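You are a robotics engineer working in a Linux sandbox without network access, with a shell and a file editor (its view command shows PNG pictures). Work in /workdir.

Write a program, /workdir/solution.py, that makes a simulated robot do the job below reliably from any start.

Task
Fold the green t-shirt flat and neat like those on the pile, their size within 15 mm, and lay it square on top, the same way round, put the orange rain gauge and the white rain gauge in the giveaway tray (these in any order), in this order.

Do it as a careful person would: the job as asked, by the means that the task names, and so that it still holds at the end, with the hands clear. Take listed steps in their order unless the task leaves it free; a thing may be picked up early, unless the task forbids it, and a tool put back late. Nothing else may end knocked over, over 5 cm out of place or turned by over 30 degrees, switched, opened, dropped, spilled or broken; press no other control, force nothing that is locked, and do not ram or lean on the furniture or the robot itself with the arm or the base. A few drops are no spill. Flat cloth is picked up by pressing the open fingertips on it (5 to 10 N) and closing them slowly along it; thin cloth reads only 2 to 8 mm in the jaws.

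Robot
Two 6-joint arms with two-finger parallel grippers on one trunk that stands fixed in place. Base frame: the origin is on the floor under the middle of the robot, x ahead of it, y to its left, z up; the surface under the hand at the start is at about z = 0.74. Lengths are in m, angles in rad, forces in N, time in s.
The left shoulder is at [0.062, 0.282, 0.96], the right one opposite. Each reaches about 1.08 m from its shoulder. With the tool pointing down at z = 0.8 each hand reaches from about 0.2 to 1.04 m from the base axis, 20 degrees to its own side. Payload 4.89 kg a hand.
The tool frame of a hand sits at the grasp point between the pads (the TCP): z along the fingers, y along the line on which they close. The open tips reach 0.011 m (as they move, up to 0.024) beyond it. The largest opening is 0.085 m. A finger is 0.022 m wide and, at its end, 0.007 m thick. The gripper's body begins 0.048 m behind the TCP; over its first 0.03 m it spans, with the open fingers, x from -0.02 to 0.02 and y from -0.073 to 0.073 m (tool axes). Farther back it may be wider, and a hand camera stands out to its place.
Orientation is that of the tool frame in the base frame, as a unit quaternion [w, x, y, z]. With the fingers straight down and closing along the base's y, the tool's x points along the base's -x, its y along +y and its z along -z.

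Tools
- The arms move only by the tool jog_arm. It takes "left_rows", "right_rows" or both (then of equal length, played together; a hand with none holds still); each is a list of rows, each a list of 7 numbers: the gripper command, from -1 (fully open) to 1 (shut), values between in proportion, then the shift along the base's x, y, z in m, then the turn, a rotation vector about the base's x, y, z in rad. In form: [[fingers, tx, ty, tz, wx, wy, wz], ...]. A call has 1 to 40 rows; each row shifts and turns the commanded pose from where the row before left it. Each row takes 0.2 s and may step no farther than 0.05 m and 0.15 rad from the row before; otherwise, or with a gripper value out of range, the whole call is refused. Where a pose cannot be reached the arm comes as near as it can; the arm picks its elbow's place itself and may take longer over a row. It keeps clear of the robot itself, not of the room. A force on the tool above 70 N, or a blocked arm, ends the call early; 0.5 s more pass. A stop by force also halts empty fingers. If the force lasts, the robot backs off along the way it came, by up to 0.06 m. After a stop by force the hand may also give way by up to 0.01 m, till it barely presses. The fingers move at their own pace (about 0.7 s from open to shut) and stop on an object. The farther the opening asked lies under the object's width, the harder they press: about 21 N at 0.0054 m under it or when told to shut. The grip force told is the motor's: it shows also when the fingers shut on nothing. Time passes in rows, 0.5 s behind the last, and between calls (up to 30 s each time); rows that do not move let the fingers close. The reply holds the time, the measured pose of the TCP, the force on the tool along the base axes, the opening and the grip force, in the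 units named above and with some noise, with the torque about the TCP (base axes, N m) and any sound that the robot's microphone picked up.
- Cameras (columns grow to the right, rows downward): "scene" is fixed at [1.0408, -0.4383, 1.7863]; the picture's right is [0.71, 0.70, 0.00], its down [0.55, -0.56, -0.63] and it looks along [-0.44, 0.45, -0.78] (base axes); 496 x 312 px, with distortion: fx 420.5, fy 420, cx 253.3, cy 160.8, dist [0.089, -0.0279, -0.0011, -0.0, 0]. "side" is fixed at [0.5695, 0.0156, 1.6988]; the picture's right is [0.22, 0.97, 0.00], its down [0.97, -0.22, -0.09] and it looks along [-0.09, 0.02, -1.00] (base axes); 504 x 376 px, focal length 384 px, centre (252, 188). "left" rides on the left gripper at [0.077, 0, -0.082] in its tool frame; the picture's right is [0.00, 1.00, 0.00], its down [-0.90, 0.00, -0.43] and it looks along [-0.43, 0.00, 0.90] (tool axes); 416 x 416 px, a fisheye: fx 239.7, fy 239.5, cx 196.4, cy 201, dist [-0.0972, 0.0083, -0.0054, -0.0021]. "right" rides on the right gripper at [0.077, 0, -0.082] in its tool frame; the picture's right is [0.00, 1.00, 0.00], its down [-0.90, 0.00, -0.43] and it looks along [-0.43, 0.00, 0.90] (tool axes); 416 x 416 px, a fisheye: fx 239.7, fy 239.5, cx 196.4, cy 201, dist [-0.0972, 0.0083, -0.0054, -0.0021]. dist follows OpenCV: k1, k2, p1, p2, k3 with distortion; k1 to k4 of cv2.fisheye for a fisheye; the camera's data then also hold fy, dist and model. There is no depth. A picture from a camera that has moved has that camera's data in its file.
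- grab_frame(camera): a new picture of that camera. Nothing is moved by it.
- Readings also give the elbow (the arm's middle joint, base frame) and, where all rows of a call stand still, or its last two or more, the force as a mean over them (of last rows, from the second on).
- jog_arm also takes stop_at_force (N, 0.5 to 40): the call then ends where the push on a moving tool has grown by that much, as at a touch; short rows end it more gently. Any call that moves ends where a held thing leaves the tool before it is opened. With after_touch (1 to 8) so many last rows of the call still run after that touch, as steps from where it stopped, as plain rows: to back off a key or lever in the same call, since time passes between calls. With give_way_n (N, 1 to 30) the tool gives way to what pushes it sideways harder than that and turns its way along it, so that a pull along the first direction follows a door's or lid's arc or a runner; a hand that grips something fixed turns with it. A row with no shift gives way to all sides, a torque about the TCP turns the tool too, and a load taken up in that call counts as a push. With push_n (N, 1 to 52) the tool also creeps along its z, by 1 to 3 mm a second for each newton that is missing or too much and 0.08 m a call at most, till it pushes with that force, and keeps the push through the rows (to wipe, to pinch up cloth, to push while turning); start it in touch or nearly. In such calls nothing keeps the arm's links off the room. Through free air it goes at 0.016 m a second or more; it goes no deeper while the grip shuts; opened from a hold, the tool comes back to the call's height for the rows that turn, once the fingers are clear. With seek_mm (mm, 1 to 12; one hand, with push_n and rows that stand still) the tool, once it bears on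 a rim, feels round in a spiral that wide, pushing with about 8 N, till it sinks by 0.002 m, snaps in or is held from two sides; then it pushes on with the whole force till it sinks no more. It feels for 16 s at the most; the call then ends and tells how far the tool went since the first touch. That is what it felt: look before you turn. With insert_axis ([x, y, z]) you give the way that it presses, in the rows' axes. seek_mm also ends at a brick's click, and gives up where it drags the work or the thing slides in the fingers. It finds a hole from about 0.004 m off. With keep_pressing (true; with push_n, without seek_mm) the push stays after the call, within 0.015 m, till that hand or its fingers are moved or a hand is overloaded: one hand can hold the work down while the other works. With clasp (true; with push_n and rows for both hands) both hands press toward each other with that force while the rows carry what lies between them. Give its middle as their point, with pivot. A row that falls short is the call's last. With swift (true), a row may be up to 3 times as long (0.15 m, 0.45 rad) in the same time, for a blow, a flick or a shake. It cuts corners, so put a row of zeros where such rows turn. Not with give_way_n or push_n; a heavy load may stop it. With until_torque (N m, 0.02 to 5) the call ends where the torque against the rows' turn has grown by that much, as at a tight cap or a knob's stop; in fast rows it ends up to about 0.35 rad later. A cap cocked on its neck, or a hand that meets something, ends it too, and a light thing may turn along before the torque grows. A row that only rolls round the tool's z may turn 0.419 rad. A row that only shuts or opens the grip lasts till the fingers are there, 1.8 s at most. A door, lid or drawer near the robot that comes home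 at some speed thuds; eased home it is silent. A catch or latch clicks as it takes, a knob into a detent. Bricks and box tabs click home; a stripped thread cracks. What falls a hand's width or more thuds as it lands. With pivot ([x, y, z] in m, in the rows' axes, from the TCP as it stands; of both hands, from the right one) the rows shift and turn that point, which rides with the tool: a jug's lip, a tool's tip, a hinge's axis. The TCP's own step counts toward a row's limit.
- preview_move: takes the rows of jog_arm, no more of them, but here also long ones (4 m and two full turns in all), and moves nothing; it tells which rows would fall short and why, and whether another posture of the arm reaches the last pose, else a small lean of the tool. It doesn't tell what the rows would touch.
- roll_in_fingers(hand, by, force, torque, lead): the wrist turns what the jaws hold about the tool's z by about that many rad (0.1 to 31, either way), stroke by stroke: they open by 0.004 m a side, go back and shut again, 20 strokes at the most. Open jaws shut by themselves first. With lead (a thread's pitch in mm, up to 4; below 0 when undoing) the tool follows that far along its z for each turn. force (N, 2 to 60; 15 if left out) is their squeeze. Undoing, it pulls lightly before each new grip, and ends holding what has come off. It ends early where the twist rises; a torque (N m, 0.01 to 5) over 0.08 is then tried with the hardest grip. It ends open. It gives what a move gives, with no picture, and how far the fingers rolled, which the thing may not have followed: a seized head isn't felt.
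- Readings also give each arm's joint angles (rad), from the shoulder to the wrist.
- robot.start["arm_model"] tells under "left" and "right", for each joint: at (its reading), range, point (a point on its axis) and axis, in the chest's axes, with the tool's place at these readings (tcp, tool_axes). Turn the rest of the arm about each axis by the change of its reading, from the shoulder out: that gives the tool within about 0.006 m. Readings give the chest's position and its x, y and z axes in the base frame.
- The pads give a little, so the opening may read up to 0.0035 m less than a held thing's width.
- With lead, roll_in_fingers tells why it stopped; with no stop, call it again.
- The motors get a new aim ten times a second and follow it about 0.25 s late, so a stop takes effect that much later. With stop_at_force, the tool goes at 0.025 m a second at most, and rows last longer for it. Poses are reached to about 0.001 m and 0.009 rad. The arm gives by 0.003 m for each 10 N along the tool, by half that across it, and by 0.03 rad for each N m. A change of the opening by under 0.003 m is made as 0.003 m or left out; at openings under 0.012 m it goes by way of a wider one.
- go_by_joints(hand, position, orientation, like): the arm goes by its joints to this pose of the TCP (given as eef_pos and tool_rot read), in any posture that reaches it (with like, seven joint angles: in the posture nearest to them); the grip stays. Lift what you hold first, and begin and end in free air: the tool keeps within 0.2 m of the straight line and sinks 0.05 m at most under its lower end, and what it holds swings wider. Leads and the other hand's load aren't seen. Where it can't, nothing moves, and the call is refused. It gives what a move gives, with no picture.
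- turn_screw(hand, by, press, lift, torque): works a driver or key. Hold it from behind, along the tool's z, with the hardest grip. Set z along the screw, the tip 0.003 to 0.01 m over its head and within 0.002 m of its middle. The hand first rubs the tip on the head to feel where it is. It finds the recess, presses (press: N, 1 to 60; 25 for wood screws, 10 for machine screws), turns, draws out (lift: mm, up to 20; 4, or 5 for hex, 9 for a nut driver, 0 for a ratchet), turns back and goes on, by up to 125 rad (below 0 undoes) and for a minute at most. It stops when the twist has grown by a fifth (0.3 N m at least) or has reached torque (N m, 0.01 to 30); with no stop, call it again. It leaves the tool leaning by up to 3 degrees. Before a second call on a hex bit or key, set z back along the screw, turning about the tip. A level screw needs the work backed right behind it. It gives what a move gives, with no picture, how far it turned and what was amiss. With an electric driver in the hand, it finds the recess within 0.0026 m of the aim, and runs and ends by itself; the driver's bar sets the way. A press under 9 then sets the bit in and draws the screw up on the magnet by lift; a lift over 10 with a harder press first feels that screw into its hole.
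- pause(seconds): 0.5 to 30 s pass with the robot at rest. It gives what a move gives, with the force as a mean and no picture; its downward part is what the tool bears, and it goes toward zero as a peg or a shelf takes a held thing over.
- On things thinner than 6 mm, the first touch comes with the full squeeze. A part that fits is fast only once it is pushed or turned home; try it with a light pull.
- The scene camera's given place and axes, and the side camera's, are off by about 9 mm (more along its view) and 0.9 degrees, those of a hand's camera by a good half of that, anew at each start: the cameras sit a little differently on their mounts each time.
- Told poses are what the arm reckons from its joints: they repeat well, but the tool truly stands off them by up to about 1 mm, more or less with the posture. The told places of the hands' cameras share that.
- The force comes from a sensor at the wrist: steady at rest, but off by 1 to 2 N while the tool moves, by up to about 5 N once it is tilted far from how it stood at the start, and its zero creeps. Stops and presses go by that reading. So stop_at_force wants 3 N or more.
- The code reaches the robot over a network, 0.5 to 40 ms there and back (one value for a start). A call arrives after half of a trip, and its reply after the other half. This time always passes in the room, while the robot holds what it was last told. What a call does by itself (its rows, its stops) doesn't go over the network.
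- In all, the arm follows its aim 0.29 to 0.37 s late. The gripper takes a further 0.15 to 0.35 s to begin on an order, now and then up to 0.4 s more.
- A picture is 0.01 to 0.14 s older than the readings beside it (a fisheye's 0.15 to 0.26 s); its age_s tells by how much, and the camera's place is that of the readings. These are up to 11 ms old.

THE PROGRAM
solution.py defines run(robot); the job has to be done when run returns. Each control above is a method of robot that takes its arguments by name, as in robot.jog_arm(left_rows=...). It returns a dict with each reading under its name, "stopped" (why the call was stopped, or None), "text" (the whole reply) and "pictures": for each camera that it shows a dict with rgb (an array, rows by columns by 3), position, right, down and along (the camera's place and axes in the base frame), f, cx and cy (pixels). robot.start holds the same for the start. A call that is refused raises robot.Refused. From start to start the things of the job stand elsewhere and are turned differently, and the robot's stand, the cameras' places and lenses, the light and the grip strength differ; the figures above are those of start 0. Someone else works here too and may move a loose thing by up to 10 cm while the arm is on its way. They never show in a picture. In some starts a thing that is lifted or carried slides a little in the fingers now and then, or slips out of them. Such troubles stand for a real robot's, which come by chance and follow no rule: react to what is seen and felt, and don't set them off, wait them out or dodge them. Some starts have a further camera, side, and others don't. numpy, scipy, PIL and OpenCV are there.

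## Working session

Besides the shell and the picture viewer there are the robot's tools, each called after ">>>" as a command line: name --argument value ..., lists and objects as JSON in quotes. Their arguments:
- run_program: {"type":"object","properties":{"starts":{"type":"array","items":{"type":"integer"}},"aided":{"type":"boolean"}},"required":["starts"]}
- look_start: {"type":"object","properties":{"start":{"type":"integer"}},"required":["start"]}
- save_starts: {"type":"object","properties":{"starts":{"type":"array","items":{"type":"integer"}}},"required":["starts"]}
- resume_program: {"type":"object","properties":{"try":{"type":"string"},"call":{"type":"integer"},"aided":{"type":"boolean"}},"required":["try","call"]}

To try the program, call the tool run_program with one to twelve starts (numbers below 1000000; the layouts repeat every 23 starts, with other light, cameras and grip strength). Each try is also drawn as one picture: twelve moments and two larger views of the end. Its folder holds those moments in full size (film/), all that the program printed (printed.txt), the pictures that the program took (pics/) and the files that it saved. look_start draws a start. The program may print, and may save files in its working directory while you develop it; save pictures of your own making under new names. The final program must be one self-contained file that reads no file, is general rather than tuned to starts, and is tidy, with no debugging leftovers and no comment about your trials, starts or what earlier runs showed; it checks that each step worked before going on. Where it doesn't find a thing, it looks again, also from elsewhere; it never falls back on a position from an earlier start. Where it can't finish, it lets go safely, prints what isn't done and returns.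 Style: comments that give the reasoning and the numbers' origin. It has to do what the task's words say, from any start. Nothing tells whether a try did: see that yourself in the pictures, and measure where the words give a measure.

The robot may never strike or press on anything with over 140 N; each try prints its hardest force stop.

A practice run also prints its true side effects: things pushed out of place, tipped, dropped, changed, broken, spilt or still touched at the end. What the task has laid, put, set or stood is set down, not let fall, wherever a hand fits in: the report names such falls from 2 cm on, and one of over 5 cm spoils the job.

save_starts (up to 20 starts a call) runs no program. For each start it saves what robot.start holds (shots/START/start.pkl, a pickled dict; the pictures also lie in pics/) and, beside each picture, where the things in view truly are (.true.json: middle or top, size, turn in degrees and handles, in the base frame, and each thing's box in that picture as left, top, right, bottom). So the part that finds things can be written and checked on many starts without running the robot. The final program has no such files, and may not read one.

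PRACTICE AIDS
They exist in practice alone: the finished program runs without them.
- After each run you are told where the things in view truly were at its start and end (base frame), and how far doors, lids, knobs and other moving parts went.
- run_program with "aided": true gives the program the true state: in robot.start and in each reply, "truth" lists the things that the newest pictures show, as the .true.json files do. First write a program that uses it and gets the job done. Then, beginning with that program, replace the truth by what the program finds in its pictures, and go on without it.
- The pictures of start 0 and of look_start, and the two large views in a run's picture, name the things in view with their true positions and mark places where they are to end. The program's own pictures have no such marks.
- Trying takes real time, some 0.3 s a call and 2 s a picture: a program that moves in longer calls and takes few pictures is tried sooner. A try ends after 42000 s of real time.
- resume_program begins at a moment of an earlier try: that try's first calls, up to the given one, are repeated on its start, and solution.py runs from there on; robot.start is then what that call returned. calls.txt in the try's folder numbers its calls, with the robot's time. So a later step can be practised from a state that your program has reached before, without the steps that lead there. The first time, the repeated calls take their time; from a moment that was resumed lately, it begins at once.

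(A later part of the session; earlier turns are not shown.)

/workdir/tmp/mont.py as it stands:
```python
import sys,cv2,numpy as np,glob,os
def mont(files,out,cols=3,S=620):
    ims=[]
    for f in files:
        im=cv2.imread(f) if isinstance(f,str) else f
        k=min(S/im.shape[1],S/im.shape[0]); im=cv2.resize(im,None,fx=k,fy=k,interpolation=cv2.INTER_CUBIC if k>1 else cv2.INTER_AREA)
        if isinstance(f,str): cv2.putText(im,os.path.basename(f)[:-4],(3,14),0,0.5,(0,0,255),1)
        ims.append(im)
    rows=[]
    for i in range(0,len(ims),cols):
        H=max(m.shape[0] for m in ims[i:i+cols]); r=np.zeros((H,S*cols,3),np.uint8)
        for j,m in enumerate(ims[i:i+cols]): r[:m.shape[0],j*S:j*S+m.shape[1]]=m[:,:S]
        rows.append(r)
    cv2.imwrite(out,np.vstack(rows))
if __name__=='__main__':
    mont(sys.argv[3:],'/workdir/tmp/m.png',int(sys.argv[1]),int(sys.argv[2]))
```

>>> run_program --starts '[9,32,55,3,26,21]' --aided true

```text
start 9: the program ran to its end; ended at 84 s after 33 calls; force stops 0; side effects: none; picture: runs/011_start9/film.png
truly, at the start (base frame, m): green t-shirt middle [0.645, -0.23, 0.766], its own corners (two of the hem, then the upper outer ends) [[0.587, -0.245, 0.746], [0.619, -0.202, 0.742], [0.65, -0.264, 0.741], [0.663, -0.085, 0.747]], the middle of its top edge [0.689, -0.197, 0.742], 20% lying open; orange rain gauge middle [0.72, 0.089, 0.788], turned 66.0 degrees; giveaway tray top [0.486, 0.093, 0.744], turned -119.0 degrees; white rain gauge middle [0.527, 0.25, 0.788], turned 171.0 degrees; giveaway tray middle [0.486, 0.093, 0.76], turned -119.0 degrees
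truly, at the end (base frame, m): green t-shirt middle [0.527, -0.081, 0.75], its own corners (two of the hem, then the upper outer ends) [[0.513, 0.074, 0.745], [0.438, 0.117, 0.751], [0.463, -0.189, 0.755], [0.797, -0.081, 0.741]], the middle of its top edge [0.584, -0.274, 0.742], 61% lying open; orange rain gauge middle [0.65, 0.501, 0.788], turned 67.0 degrees; giveaway tray top [0.46, 0.473, 0.744], turned 180.0 degrees; white rain gauge middle [0.75, 0.5, 0.788], turned 171.0 degrees; giveaway tray middle [0.46, 0.473, 0.76], turned 180.0 degrees

start 32: the program ran to its end; ended at 92 s after 33 calls; force stops 0; side effects: none; picture: runs/011_start32/film.png
truly, at the start (base frame, m): green t-shirt middle [0.645, -0.23, 0.766], its own corners (two of the hem, then the upper outer ends) [[0.587, -0.245, 0.746], [0.619, -0.202, 0.742], [0.65, -0.264, 0.741], [0.663, -0.085, 0.747]], the middle of its top edge [0.689, -0.197, 0.742], 20% lying open; orange rain gauge middle [0.72, 0.089, 0.788], turned 66.0 degrees; giveaway tray top [0.486, 0.093, 0.744], turned -119.0 degrees; white rain gauge middle [0.527, 0.25, 0.788], turned 171.0 degrees; brochure box middle [0.995, 0.32, 0.785], turned -86.0 degrees; giveaway tray middle [0.486, 0.093, 0.76], turned -119.0 degrees; sticker box middle [0.995, 0.1, 0.765], turned -97.0 degrees
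truly, at the end (base frame, m): green t-shirt middle [0.533, -0.069, 0.75], its own corners (two of the hem, then the upper outer ends) [[0.469, -0.009, 0.742], [0.429, 0.12, 0.762], [0.465, -0.174, 0.751], [0.798, -0.072, 0.741]], the middle of its top edge [0.595, -0.251, 0.742], 57% lying open; orange rain gauge middle [0.651, 0.5, 0.788], turned 66.0 degrees; giveaway tray top [0.46, 0.474, 0.744], turned 180.0 degrees; white rain gauge middle [0.751, 0.5, 0.788], turned 171.0 degrees; giveaway tray middle [0.46, 0.474, 0.76], turned 180.0 degrees

start 55: the program ran to its end; ended at 109 s after 44 calls; force stops 0; side effects: none; picture: runs/011_start55/film.png
truly, at the start (base frame, m): green t-shirt middle [0.645, -0.23, 0.766], its own corners (two of the hem, then the upper outer ends) [[0.587, -0.245, 0.746], [0.619, -0.202, 0.742], [0.65, -0.264, 0.741], [0.663, -0.085, 0.747]], the middle of its top edge [0.689, -0.197, 0.742], 20% lying open; orange rain gauge middle [0.72, 0.089, 0.788], turned 66.0 degrees; giveaway tray top [0.486, 0.093, 0.744], turned -119.0 degrees; white rain gauge middle [0.527, 0.25, 0.788], turned 171.0 degrees; giveaway tray middle [0.486, 0.093, 0.76], turned -119.0 degrees; brochure box middle [0.995, 0.32, 0.785], turned -86.0 degrees
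truly, at the end (base frame, m): green t-shirt middle [0.509, -0.086, 0.752], its own corners (two of the hem, then the upper outer ends) [[0.384, -0.175, 0.754], [0.424, 0.094, 0.746], [0.479, -0.239, 0.762], [0.72, -0.08, 0.741]], the middle of its top edge [0.611, -0.19, 0.76], 42% lying open; orange rain gauge middle [0.65, 0.5, 0.788], turned 67.0 degrees; giveaway tray top [0.461, 0.474, 0.744], turned -180.0 degrees; white rain gauge middle [0.749, 0.5, 0.788], turned 171.0 degrees; giveaway tray middle [0.461, 0.474, 0.76], turned -180.0 degrees

start 3: the program ran to its end; ended at 114 s after 40 calls; force stops 0; side effects: none; picture: runs/011_start3/film.png
truly, at the start (base frame, m): green t-shirt middle [0.64, -0.207, 0.766], its own corners (two of the hem, then the upper outer ends) [[0.592, -0.243, 0.746], [0.606, -0.191, 0.742], [0.658, -0.236, 0.741], [0.601, -0.066, 0.747]], the middle of its top edge [0.669, -0.159, 0.742], 20% lying open; orange rain gauge middle [0.77, 0.05, 0.788], turned -114.0 degrees; giveaway tray top [0.524, 0.135, 0.744], turned -73.0 degrees; white rain gauge middle [0.667, 0.138, 0.788], turned 42.0 degrees; giveaway tray middle [0.524, 0.135, 0.76], turned -73.0 degrees
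truly, at the end (base frame, m): green t-shirt middle [0.533, -0.007, 0.754], its own corners (two of the hem, then the upper outer ends) [[0.466, -0.173, 0.771], [0.42, 0.108, 0.747], [0.513, 0.078, 0.784], [0.765, -0.07, 0.741]], the middle of its top edge [0.572, 0.119, 0.742], 45% lying open; orange rain gauge middle [0.779, 0.152, 0.762], turned 6.0 degrees; giveaway tray top [0.509, 0.423, 0.744], turned -180.0 degrees; white rain gauge middle [0.799, 0.451, 0.788], turned 40.0 degrees; giveaway tray middle [0.509, 0.423, 0.76], turned -180.0 degrees

start 26: the program ran to its end; ended at 112 s after 44 calls; force stops 0; side effects: none; picture: runs/011_start26/film.png
truly, at the start (base frame, m): green t-shirt middle [0.64, -0.207, 0.766], its own corners (two of the hem, then the upper outer ends) [[0.592, -0.243, 0.746], [0.606, -0.191, 0.742], [0.658, -0.236, 0.741], [0.601, -0.066, 0.747]], the middle of its top edge [0.669, -0.159, 0.742], 20% lying open; orange rain gauge middle [0.77, 0.05, 0.788], turned -114.0 degrees; giveaway tray top [0.524, 0.135, 0.744], turned -73.0 degrees; white rain gauge middle [0.667, 0.138, 0.788], turned 42.0 degrees; giveaway tray middle [0.524, 0.135, 0.76], turned -73.0 degrees
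truly, at the end (base frame, m): green t-shirt middle [0.542, -0.096, 0.751], its own corners (two of the hem, then the upper outer ends) [[0.441, -0.155, 0.771], [0.476, 0.089, 0.762], [0.535, -0.193, 0.762], [0.696, -0.188, 0.741]], the middle of its top edge [0.557, -0.26, 0.745], 42% lying open; orange rain gauge middle [0.699, 0.45, 0.788], turned -114.0 degrees; giveaway tray top [0.509, 0.424, 0.744], turned -180.0 degrees; white rain gauge middle [0.799, 0.45, 0.788], turned 41.0 degrees; giveaway tray middle [0.509, 0.424, 0.76], turned -180.0 degrees

start 21: the program ran to its end; ended at 98 s after 40 calls; force stops 0; side effects: none; picture: runs/011_start21/film.png
truly, at the start (base frame, m): green t-shirt middle [0.636, -0.271, 0.766], its own corners (two of the hem, then the upper outer ends) [[0.582, -0.296, 0.746], [0.606, -0.248, 0.742], [0.647, -0.304, 0.741], [0.63, -0.125, 0.747]], the middle of its top edge [0.675, -0.231, 0.742], 20% lying open; orange rain gauge middle [0.689, 0.325, 0.788], turned 70.0 degrees; giveaway tray top [0.559, 0.087, 0.744], turned -61.0 degrees; white rain gauge middle [0.695, 0.245, 0.788], turned 110.0 degrees; giveaway tray middle [0.559, 0.087, 0.76], turned -61.0 degrees
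truly, at the end (base frame, m): green t-shirt middle [0.485, -0.058, 0.751], its own corners (two of the hem, then the upper outer ends) [[0.362, -0.168, 0.749], [0.43, 0.09, 0.75], [0.474, -0.161, 0.75], [0.707, -0.107, 0.742]], the middle of its top edge [0.539, -0.211, 0.742], 43% lying open; orange rain gauge middle [0.649, 0.5, 0.788], turned 72.0 degrees; giveaway tray top [0.46, 0.474, 0.744], turned -180.0 degrees; white rain gauge middle [0.75, 0.5, 0.788], turned 109.0 degrees; giveaway tray middle [0.46, 0.474, 0.76], turned -180.0 degrees
```

```bash
cd /workdir; sed -n '14,200p' runs/011_start3/log.txt | cut -c1-220; cat > tmp/rows.py <<'E'
import sys,glob; sys.path.insert(0,'/workdir/tmp')
from mont import mont
import numpy as np
run,size,keys=sys.argv[1],int(sys.argv[2]),sys.argv[3].split(',')
dirs=sorted(glob.glob(f'/workdir/runs/{run}_start*'),key=lambda d:int(d.split('start')[-1]))
if len(sys.argv)>4: dirs=[d for d in dirs if d.split('start')[-1] in sys.argv[4].split(',')]
F=[[x for x in sorted(glob.glob(d+'/v*.png')) if any(k in x.split('/')[-1] for k in keys)] for d in dirs]
n=max(map(len,F)); print([d.split('start')[-1] for d in dirs])
if n<=2: mont([x for f in F for x in f],'/workdir/tmp/m.png',max(1,1950//size),size)
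else: mont([x for f in F for x in f+[np.zeros((10,size,3),'u1')]*(n-len(f))],'/workdir/tmp/m.png',n,size)
E
python3 tmp/rows.py 011 400 heap,tail,diag,flat
```

```text
  jog t=39.3 (1.8, real 1) l [ 0.62   0.192  1.05  -0.006  0.     0.002] F[-0.9  0.  -0.2] w0.0299 r [ 0.69  -0.207  1.05   0.    -0.002 -0.002] F[0.4 0.2 0.2] w0.0853 
SHIRT heap open 0.2 own [[0.592, -0.243, 0.746], [0.606, -0.191, 0.742], [0.658, -0.236, 0.741], [0.601, -0.066, 0.747]] neck [0.669, -0.159, 0.742] top 0.82 {}
  jog t=44.1 (4.8, real 46) r [ 0.597 -0.078  0.766  1.922 -0.002  0.001] F[-1.4 -1.7  7.6] w0.0031 
  jog t=49.5 (5.4, real 83) l [ 0.72   0.05   1.1    0.002 -0.006 -0.002] F[0.  0.1 0.2] w0.0299 r [ 0.67  -0.38   0.977  0.002 -0.     0.002] F[-0.1  0.   0.7] w0.0027 
SHIRT tail open 0.26 own [[0.649, -0.147, 0.749], [0.706, -0.052, 0.742], [0.604, -0.059, 0.741], [0.677, -0.381, 0.97]] neck [0.668, -0.314, 0.742] top 0.974 {}
  jog t=54.4 (4.9, real 70) l [ 0.652 -0.007  0.766 -1.619  0.005 -0.009] F[-0.3 -0.4  6.7] w0.0075 
  jog t=57.6 (3.2, real 54) l [ 0.82   0.075  1.157 -0.008  0.15  -0.049] F[-0.8  0.2 -0.1] w0.0068 r [ 0.821 -0.174  1.16   0.002  0.038  0.004] F[ 0.  -0.8 -0.4] w0.0027 
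SHIRT slack open 0.17 own [[0.847, 0.046, 0.834], [0.839, 0.101, 1.085], [0.767, 0.123, 0.947], [0.828, -0.175, 1.154]] neck [0.811, -0.105, 0.901] top 1.158 {}
  jog t=61.6 (4.0, real 54) l [0.52  0.075 0.86  0.006 0.004 0.002] F[-0.1  0.2 -0.5] w0.0394 r [ 0.52  -0.176  0.86  -0.002  0.006 -0.002] F[ 0.1  0.  -0.7] w0.0401 
  jog t=63.9 (2.3, real 2) l [ 0.62   0.35   1.05  -0.004 -0.004  0.004] F[ 0.3 -0.3 -0.3] w0.0394 r [ 0.77  -0.05   1.15  -0.004  0.03   0.01 ] F[-0.2 -0.2 -0.3] w0.0853 
SHIRT diag open 0.36 own [[0.813, 0.026, 0.742], [0.571, 0.107, 0.745], [0.676, 0.116, 0.741], [0.487, -0.208, 0.758]] neck [0.722, -0.116, 0.742] top 0.809 {}
  jog t=74.2 (10.3, real 179) l [ 0.577  0.089  0.77  -1.243 -0.    -0.007] F[-2.3 -0.5 14.5] w0.0088 r [0.796 0.022 0.766 0.265 0.001 0.01 ] F[-0.5  1.1  4.7] w0.0048 
  jog t=77.4 (3.2, real 59) l [ 0.89   0.081  1.264  0.002  0.572 -0.143] F[-1.5 -1.4  0.1] w0.0071 r [ 0.89  -0.18   1.268 -0.004  0.518  0.062] F[2.1 2.3 0. ] w0.0048 
  jog t=78.8 (1.4, real 26) l [ 0.889  0.091  1.265 -0.006  0.57  -0.138] F[-1.4 -2.4  0.2] w0.0082 r [ 0.89  -0.191  1.268 -0.002  0.512  0.058] F[ 0.8  3.1 -0.4] w0.0048 stopped in row 1 (left hand): the force on the t
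SHIRT hem open 0.11 own [[0.918, -0.19, 1.254], [0.942, 0.047, 1.131], [0.931, 0.048, 1.053], [0.862, -0.022, 0.938]] neck [0.931, -0.068, 1.034] top 1.271 {}
dist 0.272
  jog t=83.9 (5.1, real 72) l [0.461 0.086 0.859 0.004 0.006 0.006] F[ 0.   0.1 -0.4] w0.0405 r [ 0.46  -0.186  0.859  0.004 -0.002 -0.006] F[ 0.   0.4 -0.7] w0.0401 
  jog t=86.0 (2.1, real 8) l [ 0.62   0.35   1.05   0.004 -0.004 -0.008] F[-0.4  0.3  0.2] w0.0405 r [ 0.77  -0.049  1.151 -0.002  0.032  0.012] F[ 0.2 -0.6 -0.6] w0.0847 
SHIRT flat open 0.29 own [[0.456, -0.204, 0.751], [0.584, 0.04, 0.775], [0.65, 0.016, 0.781], [0.681, -0.026, 0.741]] neck [0.657, -0.086, 0.753] top 0.795 {}
  jog t=101.2 (15.2, real 309) l [ 0.576  0.023  0.773  1.136 -0.001  0.002] F[-3.2  3.3 23.6] w0.0085 r [ 0.451 -0.186  0.764 -1.327  0.001 -0.006] F[-0.4 -0.2  2.7] w0.0061 
  jog t=104.4 (3.2, real 48) l [ 0.89   0.08   1.26  -0.002  0.578 -0.143] F[-1.  -1.1  0.3] w0.0071 r [ 0.891 -0.18   1.268  0.     0.514  0.067] F[ 0.3  2.  -1.1] w0.0065 
  jog t=105.7 (1.3, real 16) l [ 0.89   0.085  1.261 -0.002  0.576 -0.143] F[-0.5 -3.4  0.9] w0.0071 r [ 0.89  -0.186  1.27   0.004  0.516  0.068] F[ 0.4  3.6 -0.8] w0.0071 stopped in row 1 (left hand): the force on the 
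SHIRT hem open 0.15 own [[0.911, -0.183, 1.267], [0.907, 0.087, 1.268], [0.957, 0.07, 1.238], [0.906, -0.051, 0.908]] neck [0.928, 0.121, 1.116] top 1.282 {}
dist 0.2611
  jog t=111.0 (5.3, real 60) l [ 0.46   0.082  0.86  -0.004  0.002  0.008] F[-0.7 -0.1 -0.1] w0.0405 r [ 0.46  -0.182  0.859 -0.008 -0.006 -0.004] F[-0.2 -0.9 -0.5] w0.0394 
  jog t=114.0 (3.0, real 3) l [0.619 0.349 1.05  0.004 0.004 0.004] F[-0.9 -0.3  0.5] w0.0401 r [ 0.77  -0.05   1.15  -0.002  0.042  0.01 ] F[ 0.8 -0.1  0. ] w0.0853 
SHIRT flat open 0.45 own [[0.466, -0.173, 0.771], [0.42, 0.108, 0.747], [0.513, 0.078, 0.784], [0.765, -0.07, 0.741]] neck [0.572, 0.119, 0.742] top 0.804 {}
['3', '9', '21', '26', '32', '55']
```

View /workdir/tmp/m.png

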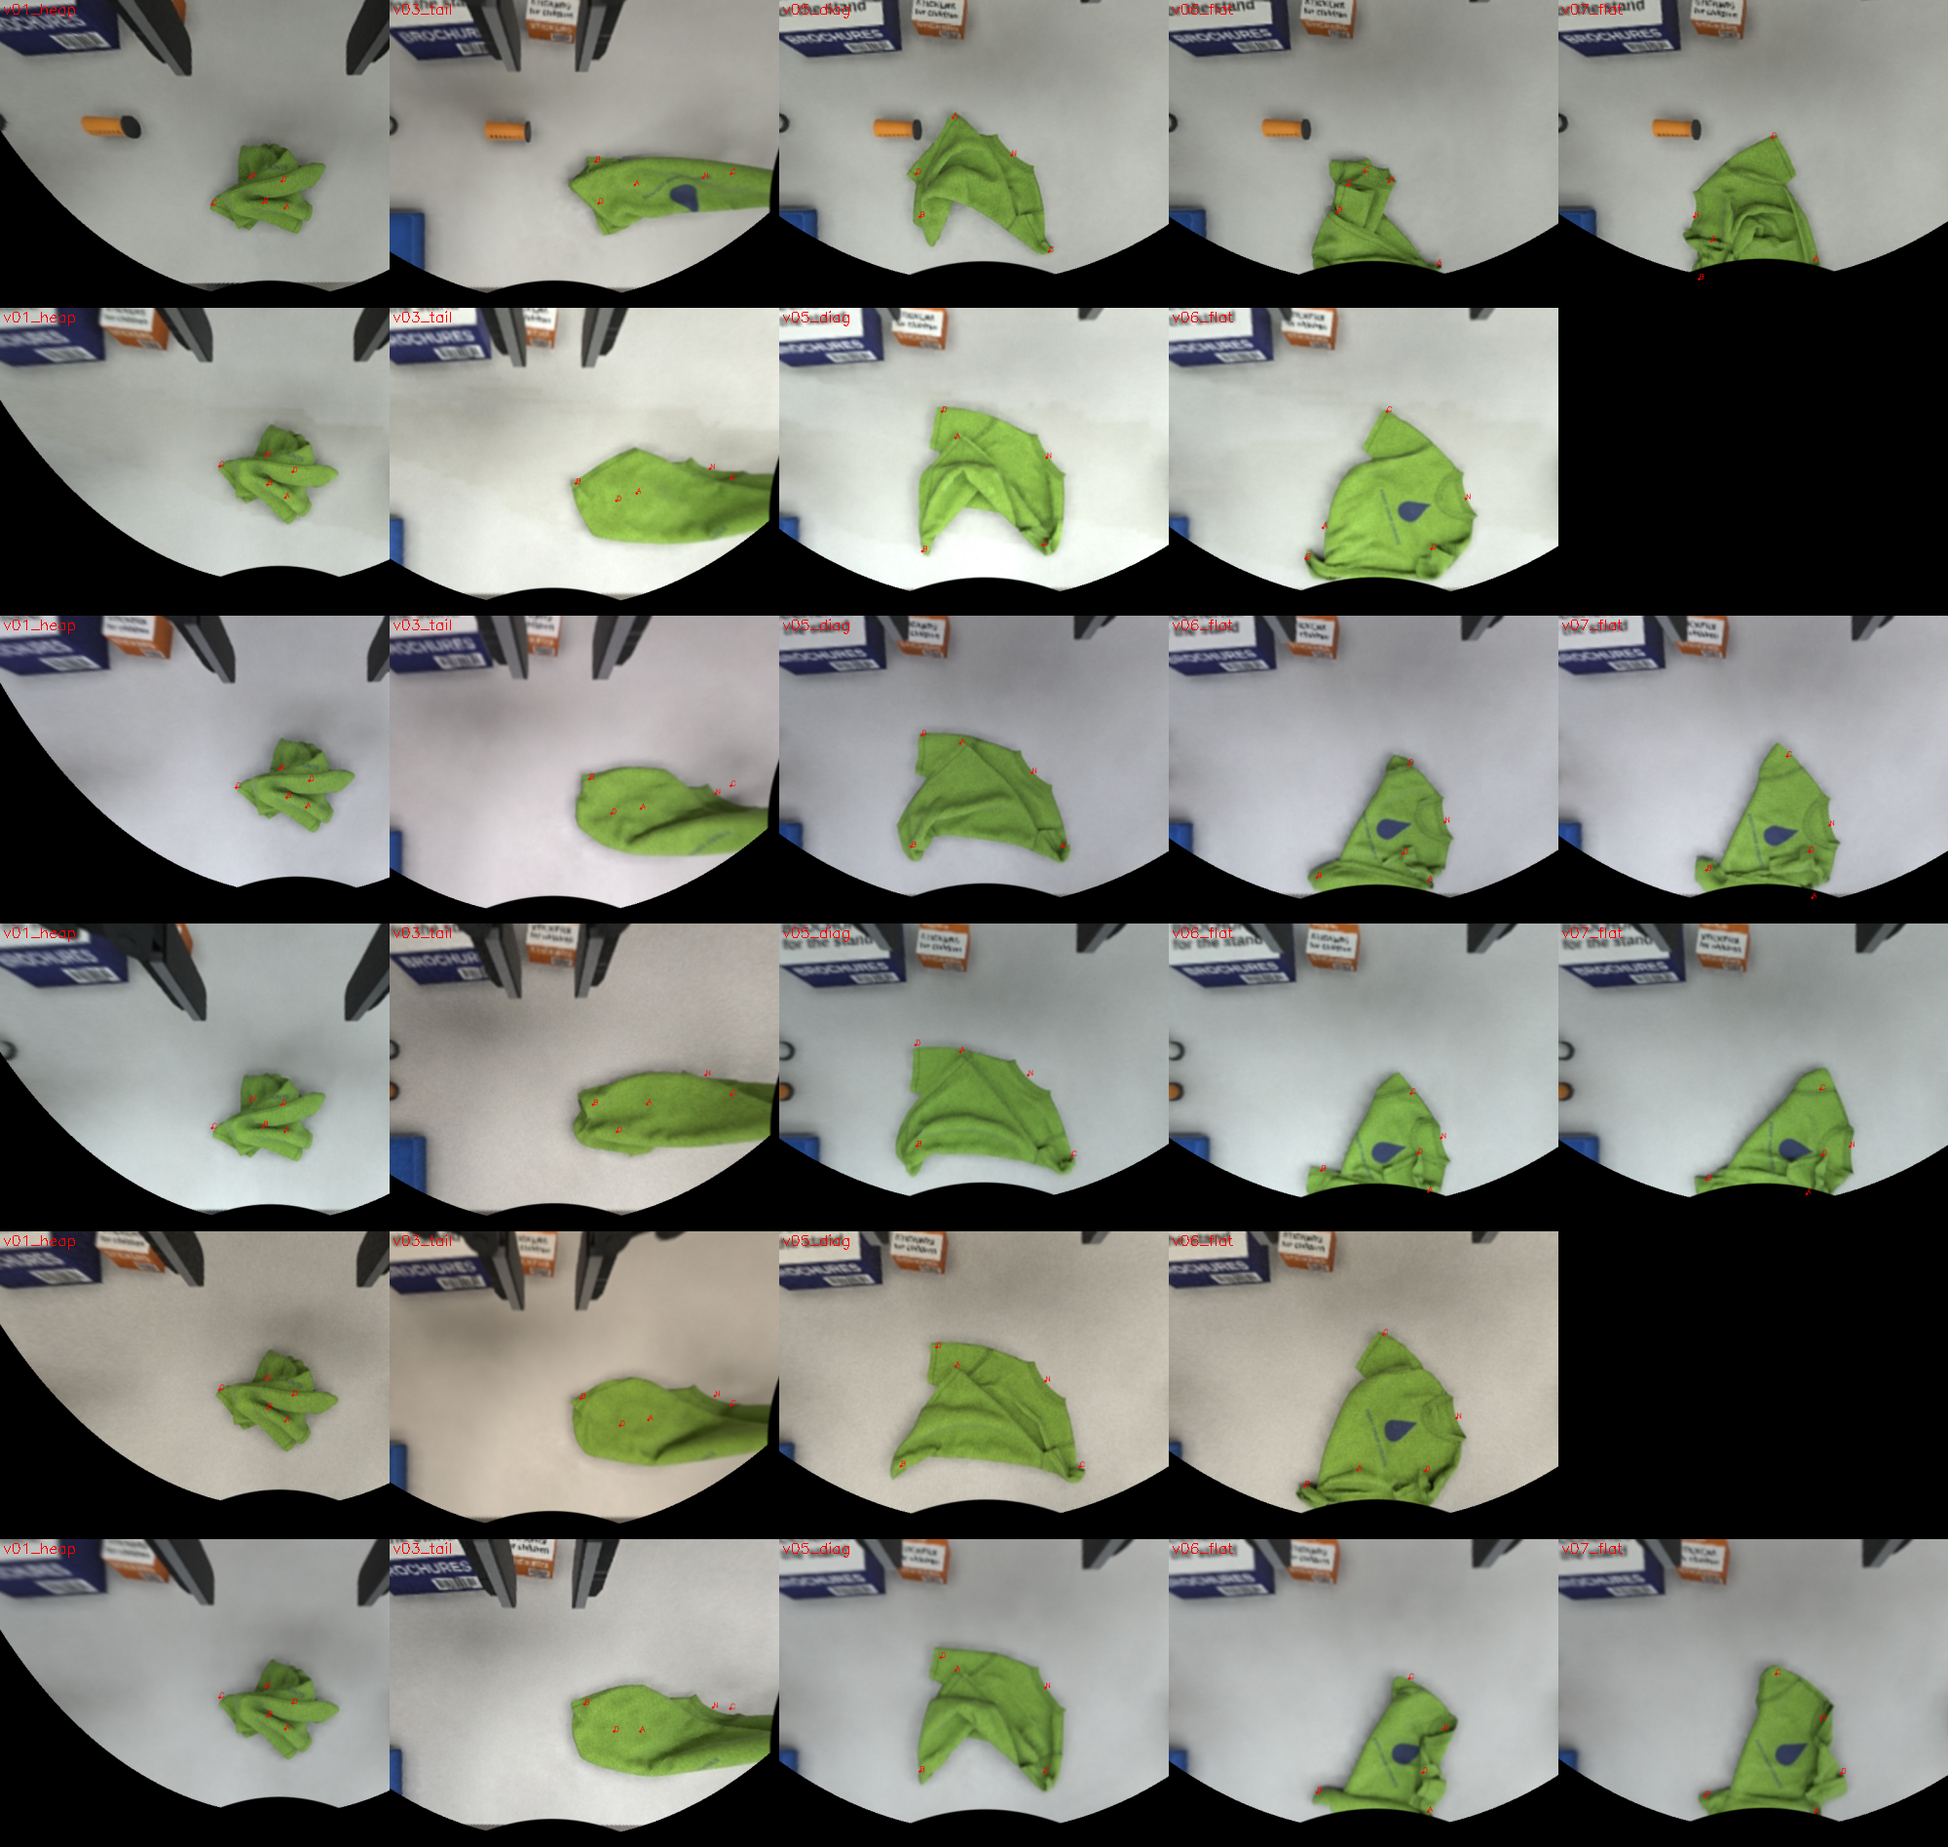

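```bash
cd /workdir; ls; ls dev runs | head -150
```

```text
dev
pics
runs
shots
solution.py
start0
tmp
dev:
__pycache__
base.py
layouts.pkl
xutil.py

runs:
002_start1
004_start0
005_start0
005_start1
005_start10
005_start11
005_start2
005_start3
005_start4
005_start5
005_start6
005_start7
005_start8
005_start9
006_start12
006_start13
006_start14
006_start15
006_start16
006_start17
006_start18
006_start19
006_start20
006_start21
006_start22
007_start12
007_start3
007_start35
007_start49
007_start55
007_start9
008_start12
008_start3
008_start35
008_start49
008_start55
008_start9
009_start0
010_start1
011_start21
011_start26
011_start3
011_start32
011_start55
011_start9
```

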